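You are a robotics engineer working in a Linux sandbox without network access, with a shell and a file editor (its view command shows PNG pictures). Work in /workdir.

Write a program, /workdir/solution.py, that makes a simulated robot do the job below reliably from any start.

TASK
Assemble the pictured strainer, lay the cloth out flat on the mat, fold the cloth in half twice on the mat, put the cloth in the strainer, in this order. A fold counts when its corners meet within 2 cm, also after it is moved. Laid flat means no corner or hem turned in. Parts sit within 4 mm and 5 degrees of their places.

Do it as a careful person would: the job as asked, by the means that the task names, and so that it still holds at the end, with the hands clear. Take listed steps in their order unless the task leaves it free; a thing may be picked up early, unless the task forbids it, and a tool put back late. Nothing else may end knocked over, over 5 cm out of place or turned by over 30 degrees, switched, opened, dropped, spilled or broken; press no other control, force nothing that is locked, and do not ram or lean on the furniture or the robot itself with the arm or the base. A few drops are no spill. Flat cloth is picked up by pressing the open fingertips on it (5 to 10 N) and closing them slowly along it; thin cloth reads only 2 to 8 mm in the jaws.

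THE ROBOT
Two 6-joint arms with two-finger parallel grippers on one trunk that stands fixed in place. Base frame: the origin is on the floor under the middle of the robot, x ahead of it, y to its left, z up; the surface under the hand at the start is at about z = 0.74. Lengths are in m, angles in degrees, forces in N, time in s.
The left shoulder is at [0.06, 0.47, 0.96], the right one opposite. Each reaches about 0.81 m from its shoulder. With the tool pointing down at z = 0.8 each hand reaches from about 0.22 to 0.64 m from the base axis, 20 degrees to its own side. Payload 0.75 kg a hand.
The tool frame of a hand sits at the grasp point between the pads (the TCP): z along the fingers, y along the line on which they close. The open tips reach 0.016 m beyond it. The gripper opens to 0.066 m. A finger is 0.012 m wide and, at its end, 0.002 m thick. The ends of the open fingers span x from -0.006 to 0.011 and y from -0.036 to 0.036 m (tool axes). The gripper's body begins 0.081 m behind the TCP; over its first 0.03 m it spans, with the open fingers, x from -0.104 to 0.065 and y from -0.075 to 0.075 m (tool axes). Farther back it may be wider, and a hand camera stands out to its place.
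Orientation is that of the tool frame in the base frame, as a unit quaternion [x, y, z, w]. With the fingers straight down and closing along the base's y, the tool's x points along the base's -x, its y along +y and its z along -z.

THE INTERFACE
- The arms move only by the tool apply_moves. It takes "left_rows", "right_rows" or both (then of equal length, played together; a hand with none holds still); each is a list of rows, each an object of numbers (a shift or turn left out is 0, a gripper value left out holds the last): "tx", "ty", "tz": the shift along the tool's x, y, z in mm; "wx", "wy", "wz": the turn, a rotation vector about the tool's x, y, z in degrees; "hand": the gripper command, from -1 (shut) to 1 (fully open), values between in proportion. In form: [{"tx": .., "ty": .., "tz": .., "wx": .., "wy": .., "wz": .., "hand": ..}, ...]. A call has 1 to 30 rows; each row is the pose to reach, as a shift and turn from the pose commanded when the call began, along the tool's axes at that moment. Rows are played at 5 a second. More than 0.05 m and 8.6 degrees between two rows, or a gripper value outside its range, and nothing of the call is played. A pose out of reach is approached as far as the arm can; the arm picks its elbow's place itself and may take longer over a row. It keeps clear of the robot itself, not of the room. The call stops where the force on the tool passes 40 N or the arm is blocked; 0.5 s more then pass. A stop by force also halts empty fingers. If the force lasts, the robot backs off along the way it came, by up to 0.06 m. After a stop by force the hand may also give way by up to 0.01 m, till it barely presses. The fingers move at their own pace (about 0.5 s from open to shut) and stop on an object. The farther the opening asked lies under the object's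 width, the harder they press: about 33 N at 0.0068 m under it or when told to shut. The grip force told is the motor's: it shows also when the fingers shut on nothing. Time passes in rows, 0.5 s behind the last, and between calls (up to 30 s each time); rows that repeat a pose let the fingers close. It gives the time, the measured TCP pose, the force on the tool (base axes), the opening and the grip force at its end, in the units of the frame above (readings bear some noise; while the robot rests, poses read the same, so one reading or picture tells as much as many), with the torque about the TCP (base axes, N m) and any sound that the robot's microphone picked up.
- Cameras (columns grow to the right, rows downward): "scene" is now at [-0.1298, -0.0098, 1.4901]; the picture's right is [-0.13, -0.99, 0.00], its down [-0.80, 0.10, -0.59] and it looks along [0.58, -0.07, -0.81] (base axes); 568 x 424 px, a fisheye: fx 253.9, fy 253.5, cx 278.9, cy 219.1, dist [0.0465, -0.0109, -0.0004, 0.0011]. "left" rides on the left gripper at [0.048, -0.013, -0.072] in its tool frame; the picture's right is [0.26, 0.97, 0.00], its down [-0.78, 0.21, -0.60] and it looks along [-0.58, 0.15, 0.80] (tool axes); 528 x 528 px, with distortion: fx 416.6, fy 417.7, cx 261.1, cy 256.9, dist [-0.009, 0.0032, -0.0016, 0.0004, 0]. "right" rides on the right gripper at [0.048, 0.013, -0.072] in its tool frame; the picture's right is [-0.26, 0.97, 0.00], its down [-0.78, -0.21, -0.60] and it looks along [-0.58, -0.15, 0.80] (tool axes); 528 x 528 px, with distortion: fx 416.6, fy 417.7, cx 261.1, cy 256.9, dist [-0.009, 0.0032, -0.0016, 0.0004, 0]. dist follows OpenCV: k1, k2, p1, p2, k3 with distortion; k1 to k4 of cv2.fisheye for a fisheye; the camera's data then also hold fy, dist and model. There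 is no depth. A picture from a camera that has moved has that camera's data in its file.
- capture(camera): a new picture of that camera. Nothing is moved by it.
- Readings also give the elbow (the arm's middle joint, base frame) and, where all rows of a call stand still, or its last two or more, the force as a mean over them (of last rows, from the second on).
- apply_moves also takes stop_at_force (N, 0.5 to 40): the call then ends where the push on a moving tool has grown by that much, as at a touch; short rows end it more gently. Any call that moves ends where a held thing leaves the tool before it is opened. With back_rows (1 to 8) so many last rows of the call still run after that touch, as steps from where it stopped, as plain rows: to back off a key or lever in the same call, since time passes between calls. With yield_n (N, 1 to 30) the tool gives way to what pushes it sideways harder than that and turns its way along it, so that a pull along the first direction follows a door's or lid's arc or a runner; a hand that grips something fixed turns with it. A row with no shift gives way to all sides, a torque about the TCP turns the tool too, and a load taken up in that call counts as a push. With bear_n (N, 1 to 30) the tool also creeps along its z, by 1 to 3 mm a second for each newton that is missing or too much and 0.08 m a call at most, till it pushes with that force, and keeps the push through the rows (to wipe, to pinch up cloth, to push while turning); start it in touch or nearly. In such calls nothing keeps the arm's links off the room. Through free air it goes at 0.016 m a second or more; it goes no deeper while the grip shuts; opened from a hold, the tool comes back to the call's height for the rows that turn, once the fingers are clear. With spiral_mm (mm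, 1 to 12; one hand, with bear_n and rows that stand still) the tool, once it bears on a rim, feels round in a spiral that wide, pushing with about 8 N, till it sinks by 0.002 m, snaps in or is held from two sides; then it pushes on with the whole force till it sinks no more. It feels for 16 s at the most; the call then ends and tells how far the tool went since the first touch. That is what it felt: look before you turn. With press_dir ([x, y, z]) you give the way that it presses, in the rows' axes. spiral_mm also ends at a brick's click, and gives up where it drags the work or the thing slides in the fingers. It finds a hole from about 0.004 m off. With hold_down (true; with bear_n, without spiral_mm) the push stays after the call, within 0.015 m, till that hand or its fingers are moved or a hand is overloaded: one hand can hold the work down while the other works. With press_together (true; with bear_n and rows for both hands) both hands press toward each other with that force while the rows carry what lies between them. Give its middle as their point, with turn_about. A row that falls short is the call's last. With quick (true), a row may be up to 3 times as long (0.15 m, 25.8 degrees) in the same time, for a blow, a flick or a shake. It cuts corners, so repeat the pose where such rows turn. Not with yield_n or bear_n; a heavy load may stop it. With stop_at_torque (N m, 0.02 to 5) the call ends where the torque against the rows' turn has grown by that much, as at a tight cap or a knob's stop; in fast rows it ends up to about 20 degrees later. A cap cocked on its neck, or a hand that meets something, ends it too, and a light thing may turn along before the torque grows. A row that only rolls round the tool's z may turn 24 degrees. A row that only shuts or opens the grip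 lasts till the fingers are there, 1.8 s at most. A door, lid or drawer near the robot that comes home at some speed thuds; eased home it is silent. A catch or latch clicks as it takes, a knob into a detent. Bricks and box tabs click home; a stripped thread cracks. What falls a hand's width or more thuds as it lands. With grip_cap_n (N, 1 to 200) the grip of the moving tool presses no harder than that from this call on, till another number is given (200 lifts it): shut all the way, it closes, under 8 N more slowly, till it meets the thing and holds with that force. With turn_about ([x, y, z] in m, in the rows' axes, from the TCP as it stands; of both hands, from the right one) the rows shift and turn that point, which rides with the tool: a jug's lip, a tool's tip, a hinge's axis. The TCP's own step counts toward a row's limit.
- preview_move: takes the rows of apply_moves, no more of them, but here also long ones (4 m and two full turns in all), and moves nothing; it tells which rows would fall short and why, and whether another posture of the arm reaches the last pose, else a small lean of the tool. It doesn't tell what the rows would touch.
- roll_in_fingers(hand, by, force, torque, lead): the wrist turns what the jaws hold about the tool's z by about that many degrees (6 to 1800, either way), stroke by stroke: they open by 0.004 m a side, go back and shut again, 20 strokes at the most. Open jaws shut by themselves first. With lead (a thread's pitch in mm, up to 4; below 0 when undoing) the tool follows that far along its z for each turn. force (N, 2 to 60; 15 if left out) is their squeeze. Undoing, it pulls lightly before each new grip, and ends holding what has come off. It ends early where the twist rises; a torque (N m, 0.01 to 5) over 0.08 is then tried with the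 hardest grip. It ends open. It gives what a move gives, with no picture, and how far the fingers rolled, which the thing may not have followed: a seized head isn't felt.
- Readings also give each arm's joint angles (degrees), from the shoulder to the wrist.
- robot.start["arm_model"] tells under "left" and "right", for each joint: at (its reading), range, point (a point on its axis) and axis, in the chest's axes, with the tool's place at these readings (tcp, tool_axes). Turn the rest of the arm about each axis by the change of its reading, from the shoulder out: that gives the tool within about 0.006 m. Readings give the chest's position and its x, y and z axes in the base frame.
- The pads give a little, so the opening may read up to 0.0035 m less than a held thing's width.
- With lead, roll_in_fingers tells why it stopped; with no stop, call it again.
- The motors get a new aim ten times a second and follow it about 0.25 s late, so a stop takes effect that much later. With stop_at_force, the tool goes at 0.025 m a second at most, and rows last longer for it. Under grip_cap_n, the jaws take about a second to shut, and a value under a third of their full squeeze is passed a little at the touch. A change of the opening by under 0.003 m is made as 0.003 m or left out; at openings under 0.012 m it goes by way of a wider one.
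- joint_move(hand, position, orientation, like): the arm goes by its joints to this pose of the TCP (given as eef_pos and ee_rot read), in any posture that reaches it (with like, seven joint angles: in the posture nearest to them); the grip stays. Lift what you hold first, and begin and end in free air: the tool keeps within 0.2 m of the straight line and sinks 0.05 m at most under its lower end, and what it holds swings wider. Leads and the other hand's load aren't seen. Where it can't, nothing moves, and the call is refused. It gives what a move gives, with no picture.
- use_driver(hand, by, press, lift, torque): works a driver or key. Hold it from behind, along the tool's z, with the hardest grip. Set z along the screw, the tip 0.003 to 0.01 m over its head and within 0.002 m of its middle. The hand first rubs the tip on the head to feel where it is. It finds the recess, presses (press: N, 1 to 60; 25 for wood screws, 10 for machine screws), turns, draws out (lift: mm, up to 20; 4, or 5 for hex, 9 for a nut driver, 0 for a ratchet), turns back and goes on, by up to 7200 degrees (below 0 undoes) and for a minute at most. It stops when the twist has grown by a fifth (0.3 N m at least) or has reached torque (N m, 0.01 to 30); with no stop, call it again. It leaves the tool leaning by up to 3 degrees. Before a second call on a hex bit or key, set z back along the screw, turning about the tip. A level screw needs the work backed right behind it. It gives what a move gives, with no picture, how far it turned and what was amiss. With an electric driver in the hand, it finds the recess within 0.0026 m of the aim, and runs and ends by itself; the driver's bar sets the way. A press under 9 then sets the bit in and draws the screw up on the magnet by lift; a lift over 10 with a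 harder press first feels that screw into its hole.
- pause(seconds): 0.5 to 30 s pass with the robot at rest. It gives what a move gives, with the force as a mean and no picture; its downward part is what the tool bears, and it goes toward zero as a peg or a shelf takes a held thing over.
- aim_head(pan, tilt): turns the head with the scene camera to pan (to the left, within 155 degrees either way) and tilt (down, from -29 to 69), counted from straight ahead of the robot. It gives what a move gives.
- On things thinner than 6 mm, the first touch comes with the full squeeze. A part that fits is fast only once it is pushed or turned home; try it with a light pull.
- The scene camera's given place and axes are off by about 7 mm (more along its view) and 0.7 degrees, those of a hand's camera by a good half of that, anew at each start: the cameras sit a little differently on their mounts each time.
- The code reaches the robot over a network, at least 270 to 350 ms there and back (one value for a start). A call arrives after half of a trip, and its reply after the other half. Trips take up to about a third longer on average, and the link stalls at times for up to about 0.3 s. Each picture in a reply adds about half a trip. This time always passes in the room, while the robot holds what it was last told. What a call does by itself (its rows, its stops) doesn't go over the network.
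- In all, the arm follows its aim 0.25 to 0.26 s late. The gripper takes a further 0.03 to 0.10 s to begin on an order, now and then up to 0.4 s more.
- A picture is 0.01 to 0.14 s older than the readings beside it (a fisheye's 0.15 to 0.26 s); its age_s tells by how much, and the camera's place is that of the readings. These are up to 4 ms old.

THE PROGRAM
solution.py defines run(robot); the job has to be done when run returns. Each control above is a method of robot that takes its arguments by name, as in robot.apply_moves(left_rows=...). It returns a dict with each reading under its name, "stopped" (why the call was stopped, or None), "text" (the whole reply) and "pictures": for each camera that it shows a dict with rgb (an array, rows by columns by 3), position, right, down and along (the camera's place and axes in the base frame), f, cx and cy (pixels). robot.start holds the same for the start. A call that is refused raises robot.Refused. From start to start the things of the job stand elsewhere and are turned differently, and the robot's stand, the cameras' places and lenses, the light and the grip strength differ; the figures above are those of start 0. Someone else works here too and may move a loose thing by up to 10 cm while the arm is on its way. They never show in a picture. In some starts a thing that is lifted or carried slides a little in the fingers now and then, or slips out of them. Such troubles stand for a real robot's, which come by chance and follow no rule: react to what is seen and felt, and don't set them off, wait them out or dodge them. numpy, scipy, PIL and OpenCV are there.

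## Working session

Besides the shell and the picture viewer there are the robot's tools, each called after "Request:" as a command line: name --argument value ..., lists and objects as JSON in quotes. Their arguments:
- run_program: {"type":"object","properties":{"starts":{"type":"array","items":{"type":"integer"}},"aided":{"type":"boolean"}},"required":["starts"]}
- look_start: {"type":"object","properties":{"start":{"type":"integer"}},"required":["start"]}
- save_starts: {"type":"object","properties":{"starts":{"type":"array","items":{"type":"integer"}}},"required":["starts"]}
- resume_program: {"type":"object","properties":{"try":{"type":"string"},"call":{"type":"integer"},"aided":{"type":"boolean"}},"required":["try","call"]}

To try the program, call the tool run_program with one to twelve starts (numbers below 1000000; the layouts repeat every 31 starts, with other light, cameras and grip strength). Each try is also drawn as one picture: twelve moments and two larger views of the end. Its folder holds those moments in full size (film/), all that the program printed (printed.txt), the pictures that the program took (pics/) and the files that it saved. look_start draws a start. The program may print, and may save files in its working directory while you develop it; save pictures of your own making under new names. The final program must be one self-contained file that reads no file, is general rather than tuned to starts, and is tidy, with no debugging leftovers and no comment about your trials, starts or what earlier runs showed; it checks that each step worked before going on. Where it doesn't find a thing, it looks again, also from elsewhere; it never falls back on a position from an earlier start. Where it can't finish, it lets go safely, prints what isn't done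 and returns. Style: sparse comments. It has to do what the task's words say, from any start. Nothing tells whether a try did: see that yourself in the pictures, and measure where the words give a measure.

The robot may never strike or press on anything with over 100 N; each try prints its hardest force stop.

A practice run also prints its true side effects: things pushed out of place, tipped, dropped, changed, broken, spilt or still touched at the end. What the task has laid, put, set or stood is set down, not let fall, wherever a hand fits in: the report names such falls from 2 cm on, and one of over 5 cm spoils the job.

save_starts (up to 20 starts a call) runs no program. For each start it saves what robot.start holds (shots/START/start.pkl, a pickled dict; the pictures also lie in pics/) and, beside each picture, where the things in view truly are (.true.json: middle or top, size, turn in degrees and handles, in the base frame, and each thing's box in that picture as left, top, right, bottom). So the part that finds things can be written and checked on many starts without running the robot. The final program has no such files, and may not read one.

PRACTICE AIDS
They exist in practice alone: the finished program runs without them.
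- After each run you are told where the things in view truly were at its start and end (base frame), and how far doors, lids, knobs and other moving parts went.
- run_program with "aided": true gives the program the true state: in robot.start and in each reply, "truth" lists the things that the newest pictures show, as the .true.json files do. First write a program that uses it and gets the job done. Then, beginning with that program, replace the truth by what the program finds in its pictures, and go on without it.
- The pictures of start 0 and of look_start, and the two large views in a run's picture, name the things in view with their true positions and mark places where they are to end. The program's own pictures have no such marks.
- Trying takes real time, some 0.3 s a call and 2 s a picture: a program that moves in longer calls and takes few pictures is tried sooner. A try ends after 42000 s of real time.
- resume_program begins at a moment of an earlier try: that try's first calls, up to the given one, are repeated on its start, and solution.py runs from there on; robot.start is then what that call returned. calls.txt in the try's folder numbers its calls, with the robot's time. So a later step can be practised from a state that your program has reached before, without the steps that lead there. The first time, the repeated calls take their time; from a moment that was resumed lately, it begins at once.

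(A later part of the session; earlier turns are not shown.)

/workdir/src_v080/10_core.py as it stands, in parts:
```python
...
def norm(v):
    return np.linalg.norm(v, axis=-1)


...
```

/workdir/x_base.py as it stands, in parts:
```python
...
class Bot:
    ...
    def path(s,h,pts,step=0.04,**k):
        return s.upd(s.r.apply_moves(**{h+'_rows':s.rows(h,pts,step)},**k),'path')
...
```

```bash
cd /workdir && python3 - <<'EOF'
import numpy as np
C={404:[[0.32, -0.283, 0.809], [0.322, -0.29, 0.809], [0.317, -0.291, 0.803], [0.324, -0.281, 0.819]],
421:[[0.326, -0.269, 0.813], [0.329, -0.279, 0.807], [0.319, -0.269, 0.809], [0.323, -0.271, 0.807]],
21:[[0.326, -0.428, 0.803], [0.326, -0.425, 0.809], [0.32, -0.429, 0.813], [0.322, -0.427, 0.816]],
22:[[0.307, -0.265, 0.816], [0.316, -0.26, 0.803], [0.309, -0.27, 0.805], [0.321, -0.257, 0.808]],
23:[[0.312, -0.317, 0.805], [0.318, -0.32, 0.813], [0.314, -0.312, 0.803], [0.313, -0.311, 0.805]],
24:[[0.315, -0.331, 0.808], [0.32, -0.319, 0.819], [0.321, -0.334, 0.803], [0.32, -0.332, 0.807]],
25:[[0.324, -0.432, 0.814], [0.321, -0.437, 0.807], [0.321, -0.437, 0.804], [0.326, -0.442, 0.803]],
26:[[0.315, -0.426, 0.807], [0.322, -0.429, 0.819], [0.319, -0.429, 0.804], [0.321, -0.428, 0.805]],
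27:[[0.323, -0.324, 0.812], [0.323, -0.322, 0.813], [0.32, -0.321, 0.806], [0.322, -0.322, 0.811]],
30:[[0.315, -0.326, 0.805], [0.331, -0.333, 0.804], [0.325, -0.329, 0.81], [0.316, -0.33, 0.804]]}
for k,c in C.items():
    c=np.array(c); d=np.linalg.norm(c[:,None]-c,axis=2)*1000; print(k,round(d.max(),1),'ring',np.round([d[0,1],d[1,2],d[2,3],d[3,0]]),'diag',np.round([d[0,2],d[1,3]]))
EOF
cat runs/080_start*/printed.txt; ls runs/080_start29; grep -v "# DBG" src/50_assembly.py
```

```text
404 20.1 ring [ 7.  8. 20. 11.] diag [10. 14.]
421 14.3 ring [12. 14.  5.  7.] diag [ 8. 10.]
21 13.6 ring [ 7.  8.  4. 14.] diag [12.  8.]
22 18.0 ring [17. 12. 18. 18.] diag [12.  8.]
23 13.4 ring [10. 13.  2.  6.] diag [ 6. 13.]
24 22.0 ring [17. 22.  5.  5.] diag [ 8. 18.]
25 15.0 ring [ 9.  3.  7. 15.] diag [12.  8.]
26 15.3 ring [14. 15.  2.  7.] diag [ 6. 14.]
27 7.7 ring [2. 8. 5. 2.] diag [7. 2.]
30 17.5 ring [17.  9. 11.  4.] diag [12. 15.]
Stopped because the sieve could not be set on the rails. Not done: assemble the strainer, lay the cloth flat, fold the cloth twice, put the cloth in the strainer.
Stopped because the sieve could not be set on the rails. Not done: assemble the strainer, lay the cloth flat, fold the cloth twice, put the cloth in the strainer.
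calls.txt
film
film.png
pics
printed.txt
solution.py


# ---------------------------------------------------------------- assembling

SQUARE_IN_HAND = np.r_[0.004, 0.008, 0.003, np.radians([4, 0.5, 2])]
IN_HAND = np.r_[0.004, 0.008, 0.003, np.radians([4, 12, 2])]
NEAR_SEAT = np.r_[0.004, 0.004, 0.004, np.radians([2, 6, 1.5])]
VIEW_ERROR = np.r_[0.002, 0.002, 0.0005, np.radians([0.05, 0.05, 0.3])]
# A part that is held up is rubbed to and fro: x and y in mm, heading in degrees.
RUBS = [(4.5, 0, 0), (-5.5, 0, 0.8), (3, 5, 0), (6.5, 0, 0.8)]
BODY = HAND.points[HAND.points[:, 2] < -0.075]


def finger_points(opening):
    return np.array([[x * (0.006 + 0.15 * back), side * (opening / 2 + outer * (0.002 + 0.42 * back)), TIP - back]
                     for back in np.arange(0, 0.07, 0.004) for side in (1, -1) for x in (1, -1) for outer in (0, 1)])


def clearance(points, obstacles):
    return min([1] + [shape.distance(S, points) for shape, S in obstacles])


def plan_grasp(arm, middle, looks, thickness, depth, rolls, obstacles, tilt=0):
    """The most upright reachable tool pose astride a bar that keeps the hand off the obstacles, and its opening; or None."""
    best = np.inf, None
    for look, roll, pitch in itertools.product(looks, rolls, range(-24, 25, 6)):
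        cost = abs(roll) / 8 + abs(pitch) / 12
        R = turn(toward(look) * np.radians(tilt + roll)) @ tool_down(look, pitch)
        T = pose(middle + R[:, 2] * (depth - TIP), R)
        opening = thickness * (np.cos(np.radians(roll)) + abs(np.sin(np.radians(roll)))) + 0.012
        T = shifted(T, UP * max(0, TABLE + 0.0005 - apply(T, finger_points(opening))[:, 2].min()))
        if cost > best[0] or any(arm.reach(S, margin=4) is None for S in (T, shifted(T, UP * 0.07), backed(T, 0.09))):
            continue
        room = clearance(apply(T, np.r_[finger_points(opening), BODY, BODY - [0, 0, 0.03]]), obstacles)
        cost += 700 * max(0, 0.004 - room) + abs(arm.reach(T)[5]) / 10
        if room > 0 and cost < best[0]:
            best = cost, (T, opening)
    return best[1]


def squared(held):
    """A held rail's pose once its bar lies flat against the pads."""
    across = max((side * held[:3, axis] for side in (1, -1) for axis in (0, 2)), key=lambda v: v[1])
    R = turn(unit(np.cross(across, [0, 1, 0])) * np.arccos(np.clip(across[1], -1, 1))) @ held[:3, :3]
    return pose(apply(held, BAR) * [1, 0, 1] - R @ BAR, R)


def offset(shape, A, B):
    return norm(apply(A, shape.points) - apply(B, shape.points)).max()


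class Assembly:
    def __init__(self, rig, mat):
        self.rig, self.mat = rig, mat
        self.dish = None
        self.filled = []
        self.loose = []
        self.notch_heading = None
        self.held = None
        self.taken_from = None
        self.sieve = None
        self.side_turns = [0, -30]
        self.doubts = 0
        self.searches = [self.search_mat, self.search_dish]

    def fixed(self):
        return [(DISH, self.dish)] + [(RAIL, self.dish @ seat) for seat in self.filled]

    def ground(self, p):
        return MAT_TOP if square_distance(self.mat, p) < MAT_HALF else TABLE

    def stand_by(self):
        self.rig.go({self.rig.left: pose([0.3, self.mat[1, 3] + 0.2, 1.0], tool_down(-65, 10))})

    def side_views(self, target):
        """The left hand's pictures from two sides of the dish, each trued on its rim. They renew its pose while no sieve hides it."""
        rig = self.rig
        yaw = next((yaw for yaw in (-62, -70, -78) if rig.vantage(rig.left, target, yaw, 15, 0.37, 0) is not None), -86)
        self.side_turns.reverse()
        views = sum((rig.look_at(rig.left, target, yaw + turned, 15, 0.37, 0) for turned in self.side_turns), [])
        if not views:
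            raise Failed('the left hand does not get to see the dish')
        dish, agree = fit([DISH_RIM], views, self.dish, ON_TABLE, (0.008, 0.004, 0.002), self.fixed()[1:])
        if agree < 0.1 and len(self.filled) < 3:
            raise Failed('the dish is not where it was')
        if agree > 0.25 and len(self.filled) < 3:
            self.dish = dish
        for view in views:
            dish, agree = fit([DISH_RIM], [view], self.dish, VIEW_ERROR, (0.006, 0.003, 0.002), self.fixed()[1:])
            if agree > 0.25:
                view.T = self.dish @ inverse(dish) @ view.T
        return views

    def close_on(self, arm, part, grasp, opening, widths, unmoved=lambda: True):
        """Go down to the grasp and shut; returns the part's pose in the hand, or comes back up without it."""
        rig = self.rig
        rig.move(arm, backed(grasp, 0.035), width=opening)
        rig.settle([arm], 0.0012, 0.7, 3)
        if unmoved() and rig.move(arm, grasp, step=0.012) and (rig.settle([arm], 0.0022, 0.7, 2) or rig.arrived(arm, 0.005, 2)):
            rig.grip([arm], 0)
            if widths[0] < arm.width < widths[1] and unmoved():
                rig.holding, self.doubts = [arm], 0
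                if part[2, 3] < MAT_TOP + 0.005:
                    self.taken_from = part
                self.held = inverse(arm.tool()) @ part
                return self.held
            rig.grip([arm], opening)
        rig.move(arm, backed(grasp, 0.09))

    def let_go(self, arm, opening):
        self.rig.holding = []
        self.rig.grip([arm], np.clip(arm.width + 0.01, opening, FULL_OPEN))
        self.rig.move(arm, backed(arm.tool(arm.goal), 0.04), step=0.015)
        self.rig.rise(arm, 0.07, FULL_OPEN)

    def lift(self, arm, place, least=0.0):
        """Raise the held part for its way between the dish and that place. Only from behind the dish does it pass no seated rail."""
        height = TABLE + (0.072 if place[0, 3] > self.dish[0, 3] + 0.13 else 0.095)
        return self.rig.rise(arm, max(height - (arm.tool(arm.goal) @ self.held)[2, 3], least))

    def put_back(self, arm):
        """Stand a part that did not go in where it was taken from."""
        if arm.width > 0.003:
            self.rig.park(self.rig.other(arm))
            self.lift(arm, self.taken_from)
            place = self.taken_from @ inverse(self.held)
            if self.rig.move(arm, shifted(place, UP * max(0, arm.tool(arm.goal)[2, 3] - place[2, 3])), step=0.025):
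                self.rig.move(arm, place, step=0.008)

    def persist(self, step, *arguments):
        """Repeat a step until it works."""
        for _ in range(10):
            try:
                if step(*arguments):
                    return True
            except self.rig.troubles:
                self.loose, self.sieve = [], None
                for arm in self.rig.holding:
                    with contextlib.suppress(Failed):
                        self.put_back(arm)
                    self.let_go(arm, 0.03)
        return False

    def measure_held(self, shapes, held, target):
        """The held part's pose in the right hand, or None if it is not seen there."""
        views, tool = self.side_views(target), self.rig.right.tool()
        best, square = (0, None), shapes == [RAIL] and self.rig.right.width < 0.0165
        if square:
            held = squared(held)
        for slide, tilt in itertools.product((0, -0.02, 0.02), (0, -0.12, 0.12)):
            guess = tool @ pose([slide, 0, 0], turn([0, tilt, 0])) @ held
            part, agree = fit(shapes, views, guess, SQUARE_IN_HAND if square else IN_HAND, others=self.fixed())
            best = max(best, (agree, part), key=lambda b: b[0])
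            if agree > 0.6:
                break
        return inverse(tool) @ best[1] if best[0] > 0.3 else None

    def lower_into(self, shapes, held, seat, hover):
        """Bring the held part over its seat, line it up and ease it in, or else put it back. True if it went in."""
        rig, arm = self.rig, self.rig.right
        for _ in range(5):
            over = shifted(self.dish @ seat, UP * hover)
            above = shifted(over, UP * np.clip((arm.tool(arm.goal) @ held - over)[2, 3], 0, 0.03))
            if not rig.move(arm, above @ inverse(held), over @ inverse(held), step=0.03) or arm.width < 0.003:
                break
            measured = self.measure_held(shapes, held, (self.dish @ seat)[:3, 3] + UP * 0.03)
            if measured is None:
                continue
            change = offset(shapes[0], held, measured)
            held = self.held = measured
            if change < 0.015:
                if self.ease_in(held, self.dish @ seat):
                    return True
                rig.rise(arm, hover - (arm.tool(arm.goal) @ held)[2, 3] + (self.dish @ seat)[2, 3])
        self.put_back(arm)
        return False

    def ease_in(self, held, seat):
        """Straight down, kept in line by the readings until just above the notches, and then by feel. False if the part is held up."""
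        rig, arm = self.rig, self.rig.right
        trim, rubs = np.zeros(6), iter(RUBS)

        def go(height, nudges=(0,), step=0.006):
            poses = (nudged(shifted(seat, UP * height), trim + nudge) @ inverse(held) for nudge in nudges)
            if not rig.move(arm, *poses, step=step) or arm.width < 0.003:
                raise Failed('the part was lost')
            return difference(arm.tool() @ held, seat)

        with contextlib.suppress(Failed):
            for aim in (0.023, 0.0195, 0.016, 0.013, 0.0105):
                error = go(aim) - np.r_[0, 0, aim, 0, 0, 0]
                if aim < 0.018 and error[2] > 0.003:
                    return False
                trim -= 0.8 * error if aim > 0.018 else np.where(np.abs(error) > [0.0002, 0.0004, 1, 1, 1, 0.002], 0.7 * error, 0)
            height = aim
            while height > 0.0014:
                aim = max(height - 0.005, -0.001)
                height = go(aim)[2]
                if height > max(aim + 0.002, 0.0014):
                    rub = next(rubs, None)
                    if rub is None:
                        break
                    nudge = np.r_[rub[0] / 1000, rub[1] / 1000, 0, 0, 0, np.radians(rub[2])]
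                    height = go(height - 0.003, (0, nudge, -nudge, 0), 0.0025)[2]
            return height < 0.002
        return False

    def inspect(self, shapes, seat):
        """Where the released part is seen (None if not near its seat), and whether it sits in the seat."""
        views = self.side_views((self.dish @ seat)[:3, 3] + UP * 0.02)
        for x, z in ((0, 0), (0, 0.008), (0.012, 0.008), (-0.012, 0.008)):
            part, agree = fit(shapes, views, shifted(self.dish @ seat, [x, 0, z]), NEAR_SEAT, others=self.fixed())
            if agree > 0.35:
                break
        return (part, offset(shapes[0], part, self.dish @ seat) < 0.0042) if agree > 0.35 else (None, False)

    # ------------------------------------------------------------ rails

    def search_dish(self, from_above):
        self.rig.park(self.rig.right)
        views = [from_above] + self.side_views(self.dish[:3, 3] + UP * 0.05)
        return rail_on_dish(views, self.dish, self.mat, self.fixed() + [(RAIL, T) for T in self.loose])

    def search_mat(self, _):
        rig = self.rig
        rig.park(rig.left)
        views = (rig.look_at(rig.right, self.mat[:3, 3] - [0.05, 0, 0], yaw, -15, 0.34, -0.2) for yaw in (10, 80))
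        return rail_on_mat(sum(views, []), self.mat)

    def survey(self):
        rig = self.rig
        rig.park()
        self.dish, views = find_dish(rig, self.filled)
        for yaw, shift in ((-90, 0.0), (90, 0.05)):
            views += rig.look_at(rig.right, [0.65, self.dish[1, 3] + shift, TABLE], yaw, -15, 0.42, -0.2)
        self.loose = sorted(rails_on_table(views, self.dish, self.mat, 3 - len(self.filled), self.fixed()),
                            key=lambda T: (not on_its_feet(T), T[0, 3]))
        for search in list(self.searches):
            if len(self.loose) + len(self.filled) < 3:
                self.searches.reverse()
                fallen = search(views[0])
                self.loose[:0] = [] if fallen is None else [fallen]

    def rail_grasp(self, rail, obstacles):
        """A grasp on the rail's middle or else on an end; also its opening."""
        look = wrap(heading(rail[:, 1]) - 90, 180) - 90
        tilt = np.degrees(np.arctan2(np.cross(UP, rail[:3, 2]) @ toward(look), rail[2, 2]))
        for along in (0, -0.097, 0.097, -0.131, 0.131):
            thickness = 0.035 if abs(along) > 0.11 and abs(rail[2, 2]) < 0.5 else 0.016
            grasp = plan_grasp(self.rig.right, apply(rail, BAR + [0, along, 0]), [look], thickness, 0.0085, range(-44, 45, 4), obstacles,
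                               0.6 * wrap(tilt, 90))
            if grasp:
                return grasp
        raise Failed('a rail lies out of reach')

    def well_held(self):
        """Whether the rail is held from above by its middle. Caught by its edges, it may turn flat in the fingers at any time."""
        if self.rig.right.width < 0.0165:
            self.held = squared(self.held)
        return abs(self.held[1, 2]) < 0.42 and self.held[2, 2] < 0 and abs(self.held[0, 3]) < 0.06

    def stand(self, obstacles):
        """Stand the held rail where the hand can take it from above, and return its pose there."""
        rig, arm = self.rig, self.rig.right
        start, carried = arm.tool(arm.goal), np.r_[apply(self.held, RAIL.points), finger_points(0.03), BODY]
        for x in sorted(np.arange(0.16, 0.35, 0.01), key=lambda x: abs(x - 0.25)):
            place = pose(self.dish[:3, 3] + [x, -0.02, 0], spin(0 if (start @ self.held)[1, 1] > 0 else 180))
            end = place @ inverse(self.held)
            if arm.reach(end) is not None and all(clearance(apply(backed(end, back), carried), obstacles) > 0.012 for back in (0, 0.03)):
                break
        else:
            raise Failed('there is no room for the rail')
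        for height in np.arange(0.01, 0.1, 0.015):
            route = [pose(at(T[:3, 3], max(start[2, 3], end[2, 3]) + height), T[:3, :3]) for T in (start, end)]
            swept = (apply(nudged(route[0], difference(*route[::-1]) * s), carried) for s in np.linspace(0, 1, 12))
            if all(clearance(points, obstacles) > 0.004 for points in swept):
                break
        if rig.move(arm, *route, step=0.012) and not self.well_held():
            rig.move(arm, place @ inverse(self.held), step=0.005)
            self.let_go(arm, 0.032)
            return place

    def meeting(self, place):
        """Poses in which the left hand takes the rail by its top from the right one, and in which it stands it at the place."""
        left, right = self.rig.arms
        for (y, roll), along, end, look, yaw in itertools.product(((0, 45), (0, 60), (0, 30), (0, 85), (0.06, 85), (-0.06, 95)),
                                                                  (0.06, -0.06, 0.08, -0.08), (90, -90), (90, -90), (0, 180)):
            rail = pose([0.42, y, 0.93], turn([-np.radians(roll), 0, 0]) @ spin(end))
            grip = pose(BAR + [0, along, 0.0075], tool_down(look))
            giving, taking, standing = rail @ inverse(self.held), rail @ grip, place @ pose([0, 0, 0], spin(yaw)) @ grip
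            joints = [arm.reach(T, margin=6) for arm, T in ((left, taking), (right, giving), (left, standing), (left, backed(taking, 0.09)))]
            if all(q is not None for q in joints) and abs(joints[0][5] - joints[2][5]) < 2.6 and arm_gap({left: joints[0], right: joints[1]}) > 0.01:
                return giving, grip, standing
        raise Failed('the hands cannot pass the rail')

    def hand_over(self):
        """A rail that fell on its side is passed to the left hand, which stands it on the mat. Returns its pose there."""
        rig, (left, right) = self.rig, self.rig.arms
        place = pose([self.mat[0, 3] - 0.09, 0.6 * self.mat[1, 3], MAT_TOP])
        rig.park(left)
        if not (rig.rise(right, 0.09) and rig.move(right, pose(at(self.dish[:3, 3], 0.93), right.tool(right.goal)[:3, :3]))):
            return None
        self.well_held()
        giving, grip, standing = self.meeting(place)
        rig.go({right: giving}, None)
        rig.settle([right], 0.002, 1, 2)
        rail = right.tool() @ self.held
        rig.go({left: backed(rail @ grip, 0.09)})
        if right.width < 0.011 or self.close_on(left, rail, rail @ grip, 0.036, (0.011, 0.025)) is None:
            self.put_back(right)
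            return self.let_go(right, 0.03)
        self.let_go(right, 0.036)
        rig.holding, self.taken_from = [left], place
        rig.park(right)
        rig.go({left: shifted(standing, UP * 0.1)}, None)
        stood = rig.move(left, shifted(standing, UP * 0.012), step=0.02) and left.width > 0.011
        if stood:
            rig.settle([left], 0.0015, 0.7, 2)
            rig.move(left, standing, step=0.005, force=-3 * UP)
        self.let_go(left, 0.032)
        rig.park(left)
        return place if stood else None

    def take_rail(self, rail, anew=2):
        """Pick the rail up; returns its pose in the hand, or None. One that is badly held is put down and taken anew."""
        rig, arm = self.rig, self.rig.right
        obstacles = self.fixed() + [(RAIL, T) for T in self.loose]
        rig.go({arm: backed(self.rail_grasp(rail, obstacles)[0], 0.09)})
        if self.ground(apply(rail, BAR)) == TABLE:
            spread, least = (ON_TABLE, 0.4) if rail[2, 3] < MAT_TOP + 0.005 and np.abs(rail[2, :3]).max() > 0.99 else (NEAR_SEAT, 0.1)
            seen, agree = fit([RAIL], [rig.look(arm)], rail, spread, (0.008, 0.004, 0.002), obstacles)
            self.doubts = self.doubts + 1 if agree < least else 0
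            if self.doubts in (1, 2):
                return None
            rail = rail if self.doubts else seen
        grasp, opening = self.rail_grasp(rail, obstacles)
        if self.close_on(arm, rail, grasp, opening, (0.011, max(0.025, opening - 0.01))) is None:
            return None
        if not self.well_held():
            place = self.stand(obstacles) if -self.held[2, 2] > abs(self.held[1, 2]) - 0.05 else self.hand_over()
            if rig.stopped or not rig.holding:
                return self.take_rail(place, anew - 1) if place is not None and anew else None
        if self.lift(arm, rail, 0.035) and self.well_held():
            return self.held

    def set_rail(self, seat):
        """One try at the seat. A rail that is left askew in it is the next to be taken."""
        if not self.loose:
            self.survey()
        if not self.loose:
            return False
        self.stand_by()
        held = self.take_rail(self.loose.pop(0))
        went_in = held is not None and self.lower_into([RAIL], held, seat, 0.034)
        if self.rig.holding:
            self.let_go(self.rig.right, 0.03)
        rail, done = self.inspect([RAIL], seat) if went_in else (None, False)
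        if done:
            self.filled.append(seat)
        else:
            self.loose = [] if rail is None else [rail] + self.loose
        return done

    # ------------------------------------------------------------ sieve

    def sight_sieve(self, arm, place, distance=0.36):
        for _ in range(2):
            views = self.rig.look_at(arm, at(place, 0.776), arm.bearing(place), -18, distance, -0.2)
            sieve = find_sieve(views, place, self.ground(place)) if views else None
            if sieve is None or norm(sieve[:2, 3] - place[:2]) < 0.06:
                break
            place = sieve[:3, 3]
        return sieve

    def notch_side(self, sieve):
        """The sieve's pose with the notched walls on its y axis."""
        options, views = [sieve, sieve @ pose([0, 0, 0], spin(90))], []
        for yaw in (45, 80, 15):
            look = yaw + heading(sieve[:, 0])
            views += self.rig.look_at(self.rig.left, sieve[:3, 3] - toward(look) * 0.08, look, 12, 0.33, 0)
            contrasts = [notch_contrast(views, T) for T in options]
            if abs(contrasts[0] - contrasts[1]) > 0.15:
                break
        return options[int(np.argmax(contrasts))]

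    def take_sieve(self, arm, sieve, wall):
        """Grip the middle of a wall (its heading from the sieve's x); returns the sieve's pose in the hand, or None."""
        def plan(sieve):
            looks = heading(sieve[:, 0]) + wall + np.array([90, -90])
            grasp = plan_grasp(arm, apply(sieve, toward(wall) * 0.1045 + UP * 0.026), looks, 0.012, 0.01, [0], [])
            if not grasp:
                raise Failed('the sieve stands out of reach')
            return grasp

        def unmoved():
            """Whether the sieve is still in its place, for as long as the fingers leave enough of it in sight."""
            if shares[-1] > 0.7:
                shares.append(fit([SIEVE_RIM], [self.rig.look(arm)], seen, ON_TABLE, (0.006, 0.003, 0.002))[1])
            self.doubts += shares[-1] < 0.2
            return shares[-1] >= 0.2 or self.doubts > 2

        shares = [1]
        self.rig.go({arm: backed(plan(sieve)[0], 0.1)})
        seen, agree = fit([SIEVE_RIM], [self.rig.look(arm)], sieve, ON_TABLE, (0.006, 0.003, 0.002))
        return self.close_on(arm, seen, *plan(seen), (0.003, 0.011), unmoved) if agree > 0.4 else None

    def fetch_sieve(self, place):
        """The left hand stands the sieve on the mat, where the right hand reaches it, with its notches along y."""
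        rig, arm = self.rig, self.rig.left
        for shift in (0.33, 0.1, 0.5) if self.notch_heading is None else (0.05, 0.33, 0.5):
            sieve = self.sight_sieve(arm, self.mat[:3, 3] + [-0.06, shift, 0], 0.42)
            if sieve is not None:
                break
        else:
            return False
        if self.notch_heading is None:
            sieve = self.notch_side(sieve)
            rig.rise(arm, 0.06)
        elif abs(wrap(heading(sieve[:, 0]) - self.notch_heading, 180)) > 45:
            sieve = sieve @ pose([0, 0, 0], spin(90))
        if norm(apply(sieve, [0, 0.1, 0]) - arm.shoulder) > norm(apply(sieve, [0, -0.1, 0]) - arm.shoulder) or sieve[1, 1] < -0.8:
            sieve = sieve @ pose([0, 0, 0], spin(180))
        held = self.take_sieve(arm, sieve, 90)
        if held is None:
            return False
        start, high = arm.tool(arm.goal) @ held, MAT_TOP + 0.035
        clear = at([place[0, 3], self.mat[1, 3] + 0.03], high)
        turns = [pose(clear, spin(a)) for a in np.linspace(heading(start[:, 0]), heading(place[:, 0]), 5)]
        route = [shifted(start, UP * 0.04)] + turns + [shifted(place, UP * 0.035)]
        carried = rig.move(arm, *(T @ inverse(held) for T in route), step=0.025)
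        self.notch_heading = heading((arm.tool() @ held)[:, 0])
        if carried:
            rig.move(arm, place @ inverse(held), step=0.007, force=-2 * UP)
        self.let_go(arm, 0.026)
        return carried

    def set_sieve(self):
        """One try at the sieve. One that is left askew on the rails is taken from there at the next."""
        rig, arm = self.rig, self.rig.right
        middle, sieve, self.sieve = self.mat[:3, 3], self.sieve, None
        place = pose([middle[0] - 0.065, np.clip(0, middle[1] - 0.05, middle[1] + 0.05), MAT_TOP], self.dish[:3, :3])
        if sieve is None:
            rig.park()
            if self.fetch_sieve(place):
                rig.park(rig.left)
                sieve = self.sight_sieve(arm, place[:3, 3])
        else:
            self.stand_by()
        held = None if sieve is None else self.take_sieve(arm, sieve, 180)
        if held is None:
            return False
        went_in = self.lift(arm, sieve) and self.lower_into([SIEVE, SIEVE_RIM], held, SIEVE_SEAT, 0.04)
        self.let_go(arm, 0.024)
        if not went_in:
            rig.park(arm)
        self.sieve, done = self.inspect([SIEVE, SIEVE_RIM], SIEVE_SEAT)
        return done


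def assemble(rig, mat):
    """Returns the sieve's pose."""
    work = Assembly(rig, mat)
    if not all(work.persist(work.set_rail, seat) for seat in RAIL_SEATS):
        raise Failed('a rail could not be set into its notches')
    if not work.persist(work.set_sieve):
        raise Failed('the sieve could not be set on the rails')
    rig.park()
    return work.dish @ SIEVE_SEAT
```

```bash
cd /workdir && grep -v "# DBG" src/40_parts.py | sed -n '/^def find_sieve/,$p'
```

```text
def find_sieve(views, centre, z, half=0.3):
    """The sieve's pose, up to a quarter turn, where it stands at height z."""
    plan = Plan(at(centre, z + 0.036), half, half, 0.002)
    light, wood, seen = plan.map(views[0], views[0].light, np.maximum(woodiness(views[0]), views[0].clipped))
    ridge = ramp(light - cv2.morphologyEx(light, cv2.MORPH_ERODE, disc(4)), 0.1, 0.5) * wood * seen
    bands = [(0.5, 101, 108, 0, 104), (0.5, 0, 104, 101, 108), (-0.5, 0, 85, 0, 85)]
    T, score = best_pose(plan, *search(plan, ridge, bands, np.arange(-45, 45, 1.5)), z)
    T, agree = fit([SIEVE_RIM], views, T, ON_TABLE, (0.006, 0.003, 0.002))
    return T if score > 0.3 and agree > 0.5 else None


def notch_contrast(views, sieve):
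    """How much darker or less wooden the notches' places are than the wall beside them, on the walls at +y and -y."""
    values = [0.0]
    for view, side in itertools.product(views, (1, -1)):
        if side * apply(inverse(sieve), view.eye)[1] < 0.16:
            continue
        for x in (-75, 0, 75):
            spots = [[[x + dx + fine, 108 * side, z] for fine in (-3, 0, 3) for z in (2.5, 4, 5.5)] for dx in (0, -17, 17)]
            pixels = view.project(apply(sieve, np.array(spots) / 1000))
            if view.sample(~view.hidden, pixels).min() > 0.99:
                notch, before, after = view.sample(view.light + 2 * view.red, pixels).mean(1)
                values.append(min(before, after) - notch)
    return np.median(values[1:] or values)
```

```bash
cd /workdir && ls runs/080_start29/pics | grep png | tr '\n' ' '; echo; sed -n '150,215p' runs/080_start29/calls.txt | cut -c1-120; ls runs/080_start28/pics | grep png | sed -n '30,60p' | tr '\n' ' '; cat runs/080_start28/pics/$(ls runs/080_start28/pics | grep json | sed -n 40p) | head -c 600
```

```text
000_left.png 000_right.png 000_scene.png 006_scene.png 008_left.png 011_left.png 013_left.png 016_left.png 018_left.png 022_left.png 024_left.png 027_left.png 031_right.png 033_right.png 036_right.png 038_right.png 041_right.png 044_right.png 046_right.png 049_right.png 054_scene.png 056_right.png 059_right.png 062_right.png 066_right.png 079_left.png 081_left.png 095_left.png 097_left.png 101_right.png 114_left.png 116_left.png 129_left.png 131_left.png 135_right.png 146_left.png 149_left.png 163_left.png 165_left.png 169_left.png 171_left.png 174_left.png 179_left.png 190_left.png 192_left.png 194_left.png 197_left.png 209_right.png 211_right.png 217_right.png 221_right.png 225_left.png 228_left.png 247_left.png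 249_left.png 253_right.png 258_right.png 261_right.png 266_left.png 269_left.png 271_left.png 274_left.png 276_left.png 278_left.png 282_left.png 284_left.png 286_left.png 289_left.png 291_left.png 293_left.png 297_left.png 299_left.png 301_left.png 304_left.png 306_left.png 308_left.png 312_left.png 314_left.png 316_left.png 
150 246.7 s capture
151 248.3 s apply_moves
152 249.6 s apply_moves
153 251.3 s apply_moves
154 252.5 s apply_moves
155 254.2 s apply_moves
156 255.7 s apply_moves
157 256.9 s joint_move
158 258.5 s apply_moves
159 262.0 s apply_moves
160 262.3 s capture
161 264.9 s apply_moves
162 265.4 s capture
163 268.4 s apply_moves
164 268.7 s capture
165 270.7 s apply_moves
166 271.8 s apply_moves
167 272.2 s capture
168 273.9 s apply_moves
169 275.1 s apply_moves
170 280.9 s apply_moves
171 282.8 s apply_moves
172 284.4 s apply_moves
173 285.9 s apply_moves
174 287.5 s apply_moves
175 291.4 s apply_moves
176 295.3 s apply_moves
177 295.8 s capture
178 298.2 s apply_moves
179 298.6 s capture
180 300.1 s apply_moves
181 301.2 s apply_moves
182 302.4 s apply_moves
183 303.5 s apply_moves
184 303.9 s capture
185 305.6 s apply_moves
186 306.7 s apply_moves
187 308.1 s apply_moves
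188 308.4 s capture
189 310.3 s apply_moves
190 313.4 s apply_moves
191 318.2 s apply_moves
192 318.6 s capture
193 320.7 s apply_moves
194 321.1 s capture
195 323.3 s apply_moves
196 324.4 s apply_moves
197 325.5 s apply_moves
198 326.6 s apply_moves
199 327.6 s apply_moves
200 328.8 s apply_moves
201 329.9 s apply_moves
202 332.5 s apply_moves
203 333.6 s apply_moves
204 336.9 s apply_moves
205 338.0 s apply_moves
206 341.4 s apply_moves
207 342.5 s apply_moves
208 344.6 s apply_moves
209 346.1 s apply_moves
210 347.6 s apply_moves
211 348.8 s apply_moves
212 349.2 s capture
213 351.2 s apply_moves
214 351.5 s capture
215 354.6 s apply_moves
099_right.png 1013_left.png 1015_left.png 1034_left.png 1036_left.png 1055_left.png 1057_left.png 1073_left.png 1075_left.png 1078_left.png 1080_left.png 1083_left.png 1088_left.png 1098_right.png 1100_right.png 1103_right.png 1106_right.png 1110_left.png 1112_left.png 1121_left.png 1123_left.png 112_left.png 1143_left.png 1145_left.png 115_left.png 1163_left.png 1165_left.png 1183_left.png 1185_left.png 1211_left.png 1213_left.png {"position": [0.25, 0.1151, 1.1952], "right": [0.6929, 0.7207, 0.0205], "down": [0.5885, -0.5817, 0.5616], "along": [0.4168, -0.3771, -0.8272], "f": 416.6, "cx": 261.1, "cy": 256.9, "fy": 417.7, "dist": [-0.009, 0.0032, -0.0016, 0.0004, 0], "model": "radial", "age_s": 0.102}
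```

View /workdir/runs/080_start29/film.png

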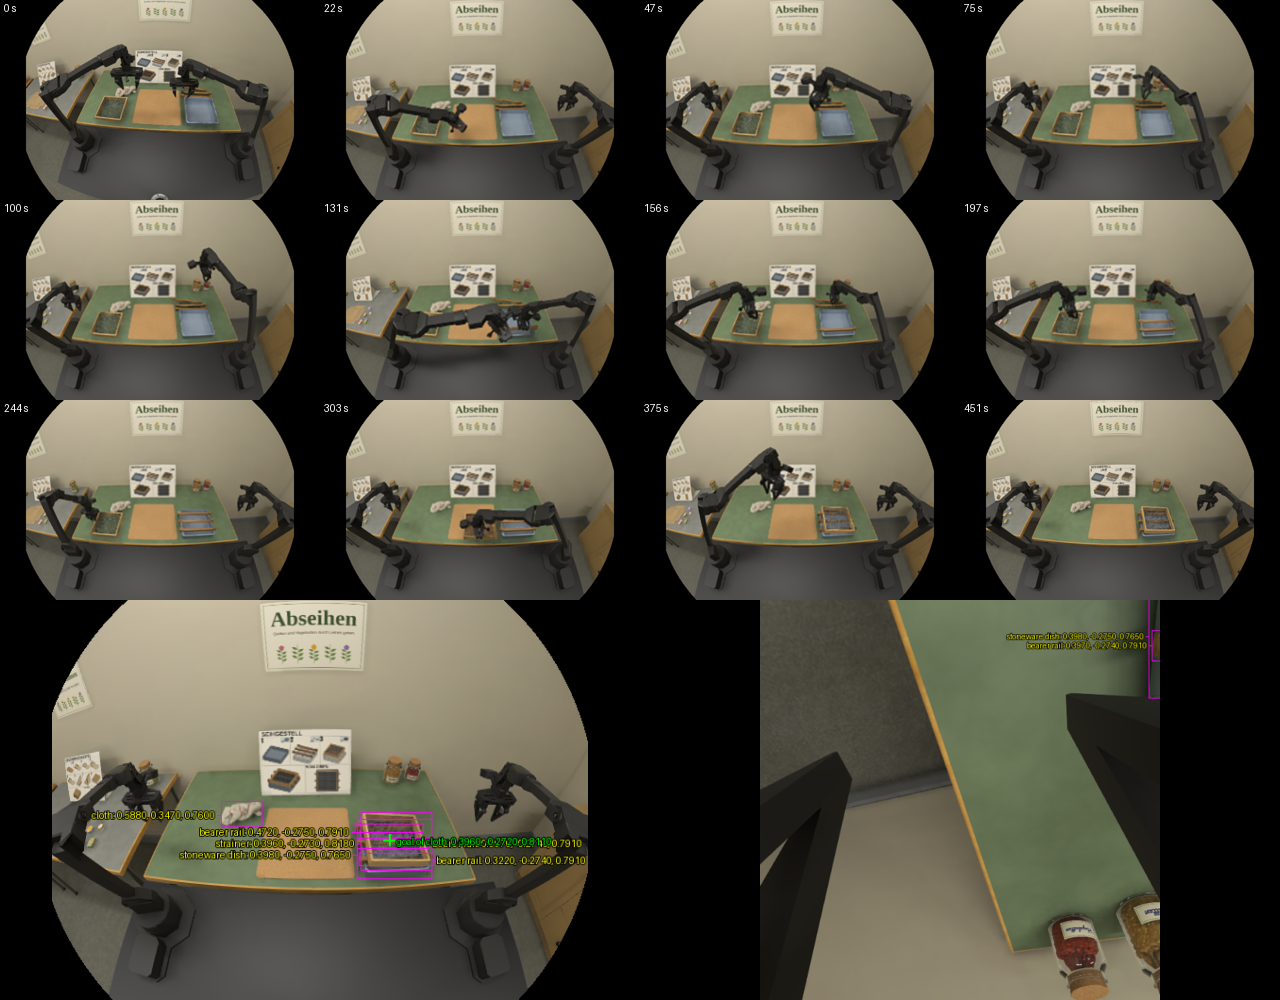

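```bash
cd /workdir && python3 - <<'EOF'
import cv2,numpy as np,glob,os
def sheet(d,names,out,cols,k):
    ims=[cv2.resize(cv2.imread(f'{d}/pics/{n}.png'),None,fx=k,fy=k) for n in names]
    for im,n in zip(ims,names): cv2.putText(im,n,(5,20),0,.6,(0,255,255),2)
    cv2.imwrite(out,np.vstack([np.hstack(ims[i:i+cols]) for i in range(0,len(ims),cols)]))
sheet('runs/080_start29',['225_left','247_left','249_left','253_right','258_right','261_right'],'v/a.png',3,1)
L=sorted((os.path.basename(f)[:-4] for f in glob.glob('runs/080_start28/pics/*.png')),key=lambda n:int(n.split('_')[0]))
print(L[38:66])
EOF
sed -n '215,232p' runs/080_start29/calls.txt | tr '\n' ';'
```

```text
['165_left', '169_left', '171_left', '173_left', '175_left', '179_left', '182_left', '194_right', '196_right', '200_right', '204_right', '209_left', '211_left', '231_left', '233_left', '253_left', '255_left', '275_left', '277_left', '297_left', '299_left', '327_left', '330_left', '333_left', '335_left', '337_left', '341_left', '352_right']
215 354.6 s apply_moves;216 355.8 s apply_moves;217 356.2 s capture;218 357.7 s apply_moves;219 358.8 s apply_moves;220 359.8 s apply_moves;221 360.9 s apply_moves;222 361.3 s capture;223 363.0 s apply_moves;224 364.3 s apply_moves;225 364.7 s capture;226 366.0 s apply_moves;227 367.6 s apply_moves;228 371.1 s apply_moves;229 374.4 s apply_moves;230 374.7 s capture;231 377.3 s apply_moves;232 377.7 s capture;
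```

View /workdir/v/a.png

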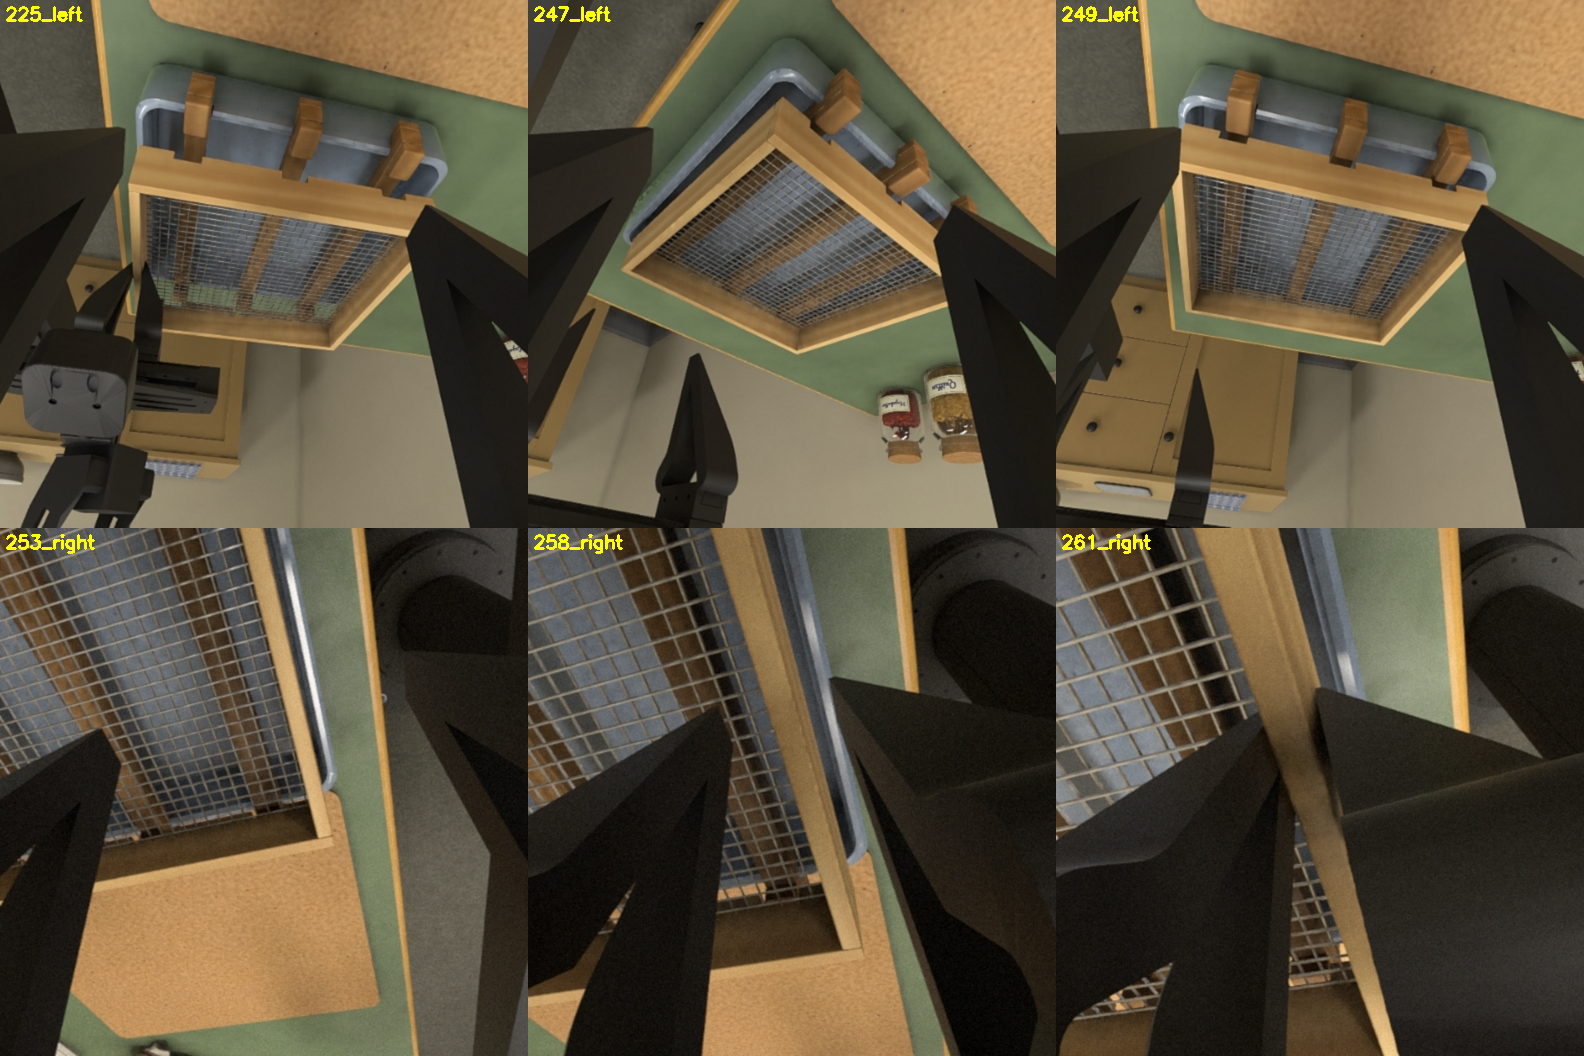

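```bash
cd /workdir && python3 - <<'EOF'
import cv2,numpy as np,glob,os
def sheet(d,names,out,cols,k):
    ims=[cv2.resize(cv2.imread(f'{d}/pics/{n}.png'),None,fx=k,fy=k) for n in names]
    for im,n in zip(ims,names): cv2.putText(im,n,(5,20),0,.6,(0,255,255),2)
    cv2.imwrite(out,np.vstack([np.hstack(ims[i:i+cols]) for i in range(0,len(ims),cols)]))
sheet('runs/080_start28',['169_left','171_left','173_left','175_left','179_left','209_left'],'v/a.png',3,1)
EOF
grep -h "notch" runs/07[0-9]_start*/dbg.txt | cut -c1-80 | awk '{$1=$2=$3="";print}' | tr '\n' ';' | cut -c1-3000; grep -n "dbg('notch" src/*.py
```

```text
   notches 1 [np.float32(0.62394834), np.float32(-0.008370876)];   notches 1 [np.float32(0.58961725), np.float32(-0.005558014)];   notches 1 [np.float32(0.002374649), np.float32(0.24047947)];   notches 1 [np.float32(-0.00533247), np.float32(0.49674606)];   notches 1 [np.float32(-0.03644085), np.float32(0.4714856)];   notches 1 [np.float32(0.6722894), np.float64(0.0)];   notches 1 [np.float32(0.6422695), np.float64(0.0)];   notches 1 [np.float32(0.6913998), np.float32(-0.0068511963)];   notches 1 [np.float32(-0.017962933), np.float32(0.2809739)];   notches 1 [np.float32(0.7517791), np.float32(-0.013114452)];   notches 1 [np.float32(0.7608807), np.float32(-0.00402689)];   notches 1 [np.float32(0.7994642), np.float32(-0.008830786)];   notches 1 [np.float32(0.670388), np.float64(0.0)];   notches 1 [np.float32(0.605793), np.float64(0.0)];   notches 1 [np.float32(0.60319567), np.float64(0.0)];   notches 1 [np.float32(0.6127615), np.float64(0.0)];   notches 1 [np.float32(0.6781452), np.float32(-0.030721188)];   notches 1 [np.float32(0.6491461), np.float32(-0.02421236)];   notches 1 [np.float32(0.64293814), np.float32(-0.013817787)];   notches 1 [np.float32(-0.0036036968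), np.float32(0.24483824)];   notches 1 [np.float32(0.710601), np.float32(0.010930538)];   notches 1 [np.float32(0.70603883), np.float32(-0.030230522)];   notches 1 [np.float32(0.6760478), np.float32(-0.015955925)];   notches 1 [np.float32(0.74948), np.float32(-0.0080218315)];   notches 1 [np.float32(0.7170603), np.float32(0.007328987)];   notches 1 [np.float32(0.7058716), np.float32(-0.0035190582)];   notches 1 [np.float32(0.68034244), np.float32(0.0013489723)];   notches 1 [np.float32(0.7212095), np.float32(-0.006146431)];   notches 1 [np.float32(0.6810005), np.float32(-0.0041148663)];   notches 1 [np.float32(0.535709), np.float32(-0.0036330223)];   notches 1 [np.float32(0.6006439), np.float32(-0.015937805)];   notches 1 [np.float32(0.5874448), np.float32(-0.035991192)];   notches 1 [np.float32(0.7304857), np.float32(-0.003484249)];   notches 1 [np.float32(0.6362908), np.float32(-0.014063358)];   notches 1 [np.float32(-0.0461998), np.float32(0.21130466)];   notches 1 [np.float32(0.015736103), np.float32(0.4547727)];   notches 1 [np.float32(-0.01360321), np.float32(0.47311258)];   notches 1 [np.float32(0.70922375), np.float64(0.0)];   notches 1 [np.float32(0.591949), np.float64(0.0)];   notches 1 [np.float32(-0.030054092), np.float32(0.24120998)];   notches 1 [np.float32(-0.02306223), np.float32(0.22482872)];   notches 1 [np.float32(0.67643476), np.float32(-0.01102066)];   notches 1 [np.float32(0.65842724), np.float64(0.0)];   notches 1 [np.float32(0.7919946), np.float32(-0.0012869835)];   notches 1 [np.float32(-0.016621113), np.float32(0.23972368)];   notches 1 [np.float32(0.60577214), np.float32(-0.035797596)];   could not be set into its notches');   could not be set into its notches;   notches 1 [np.float32(0.7573664), np.float32(-1.5258789e-05)];   notches 1 [np.float32(0.5773337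), 
src/50_assembly.py:398:            dbg('notches', len(views), contrasts)  # DBG
```

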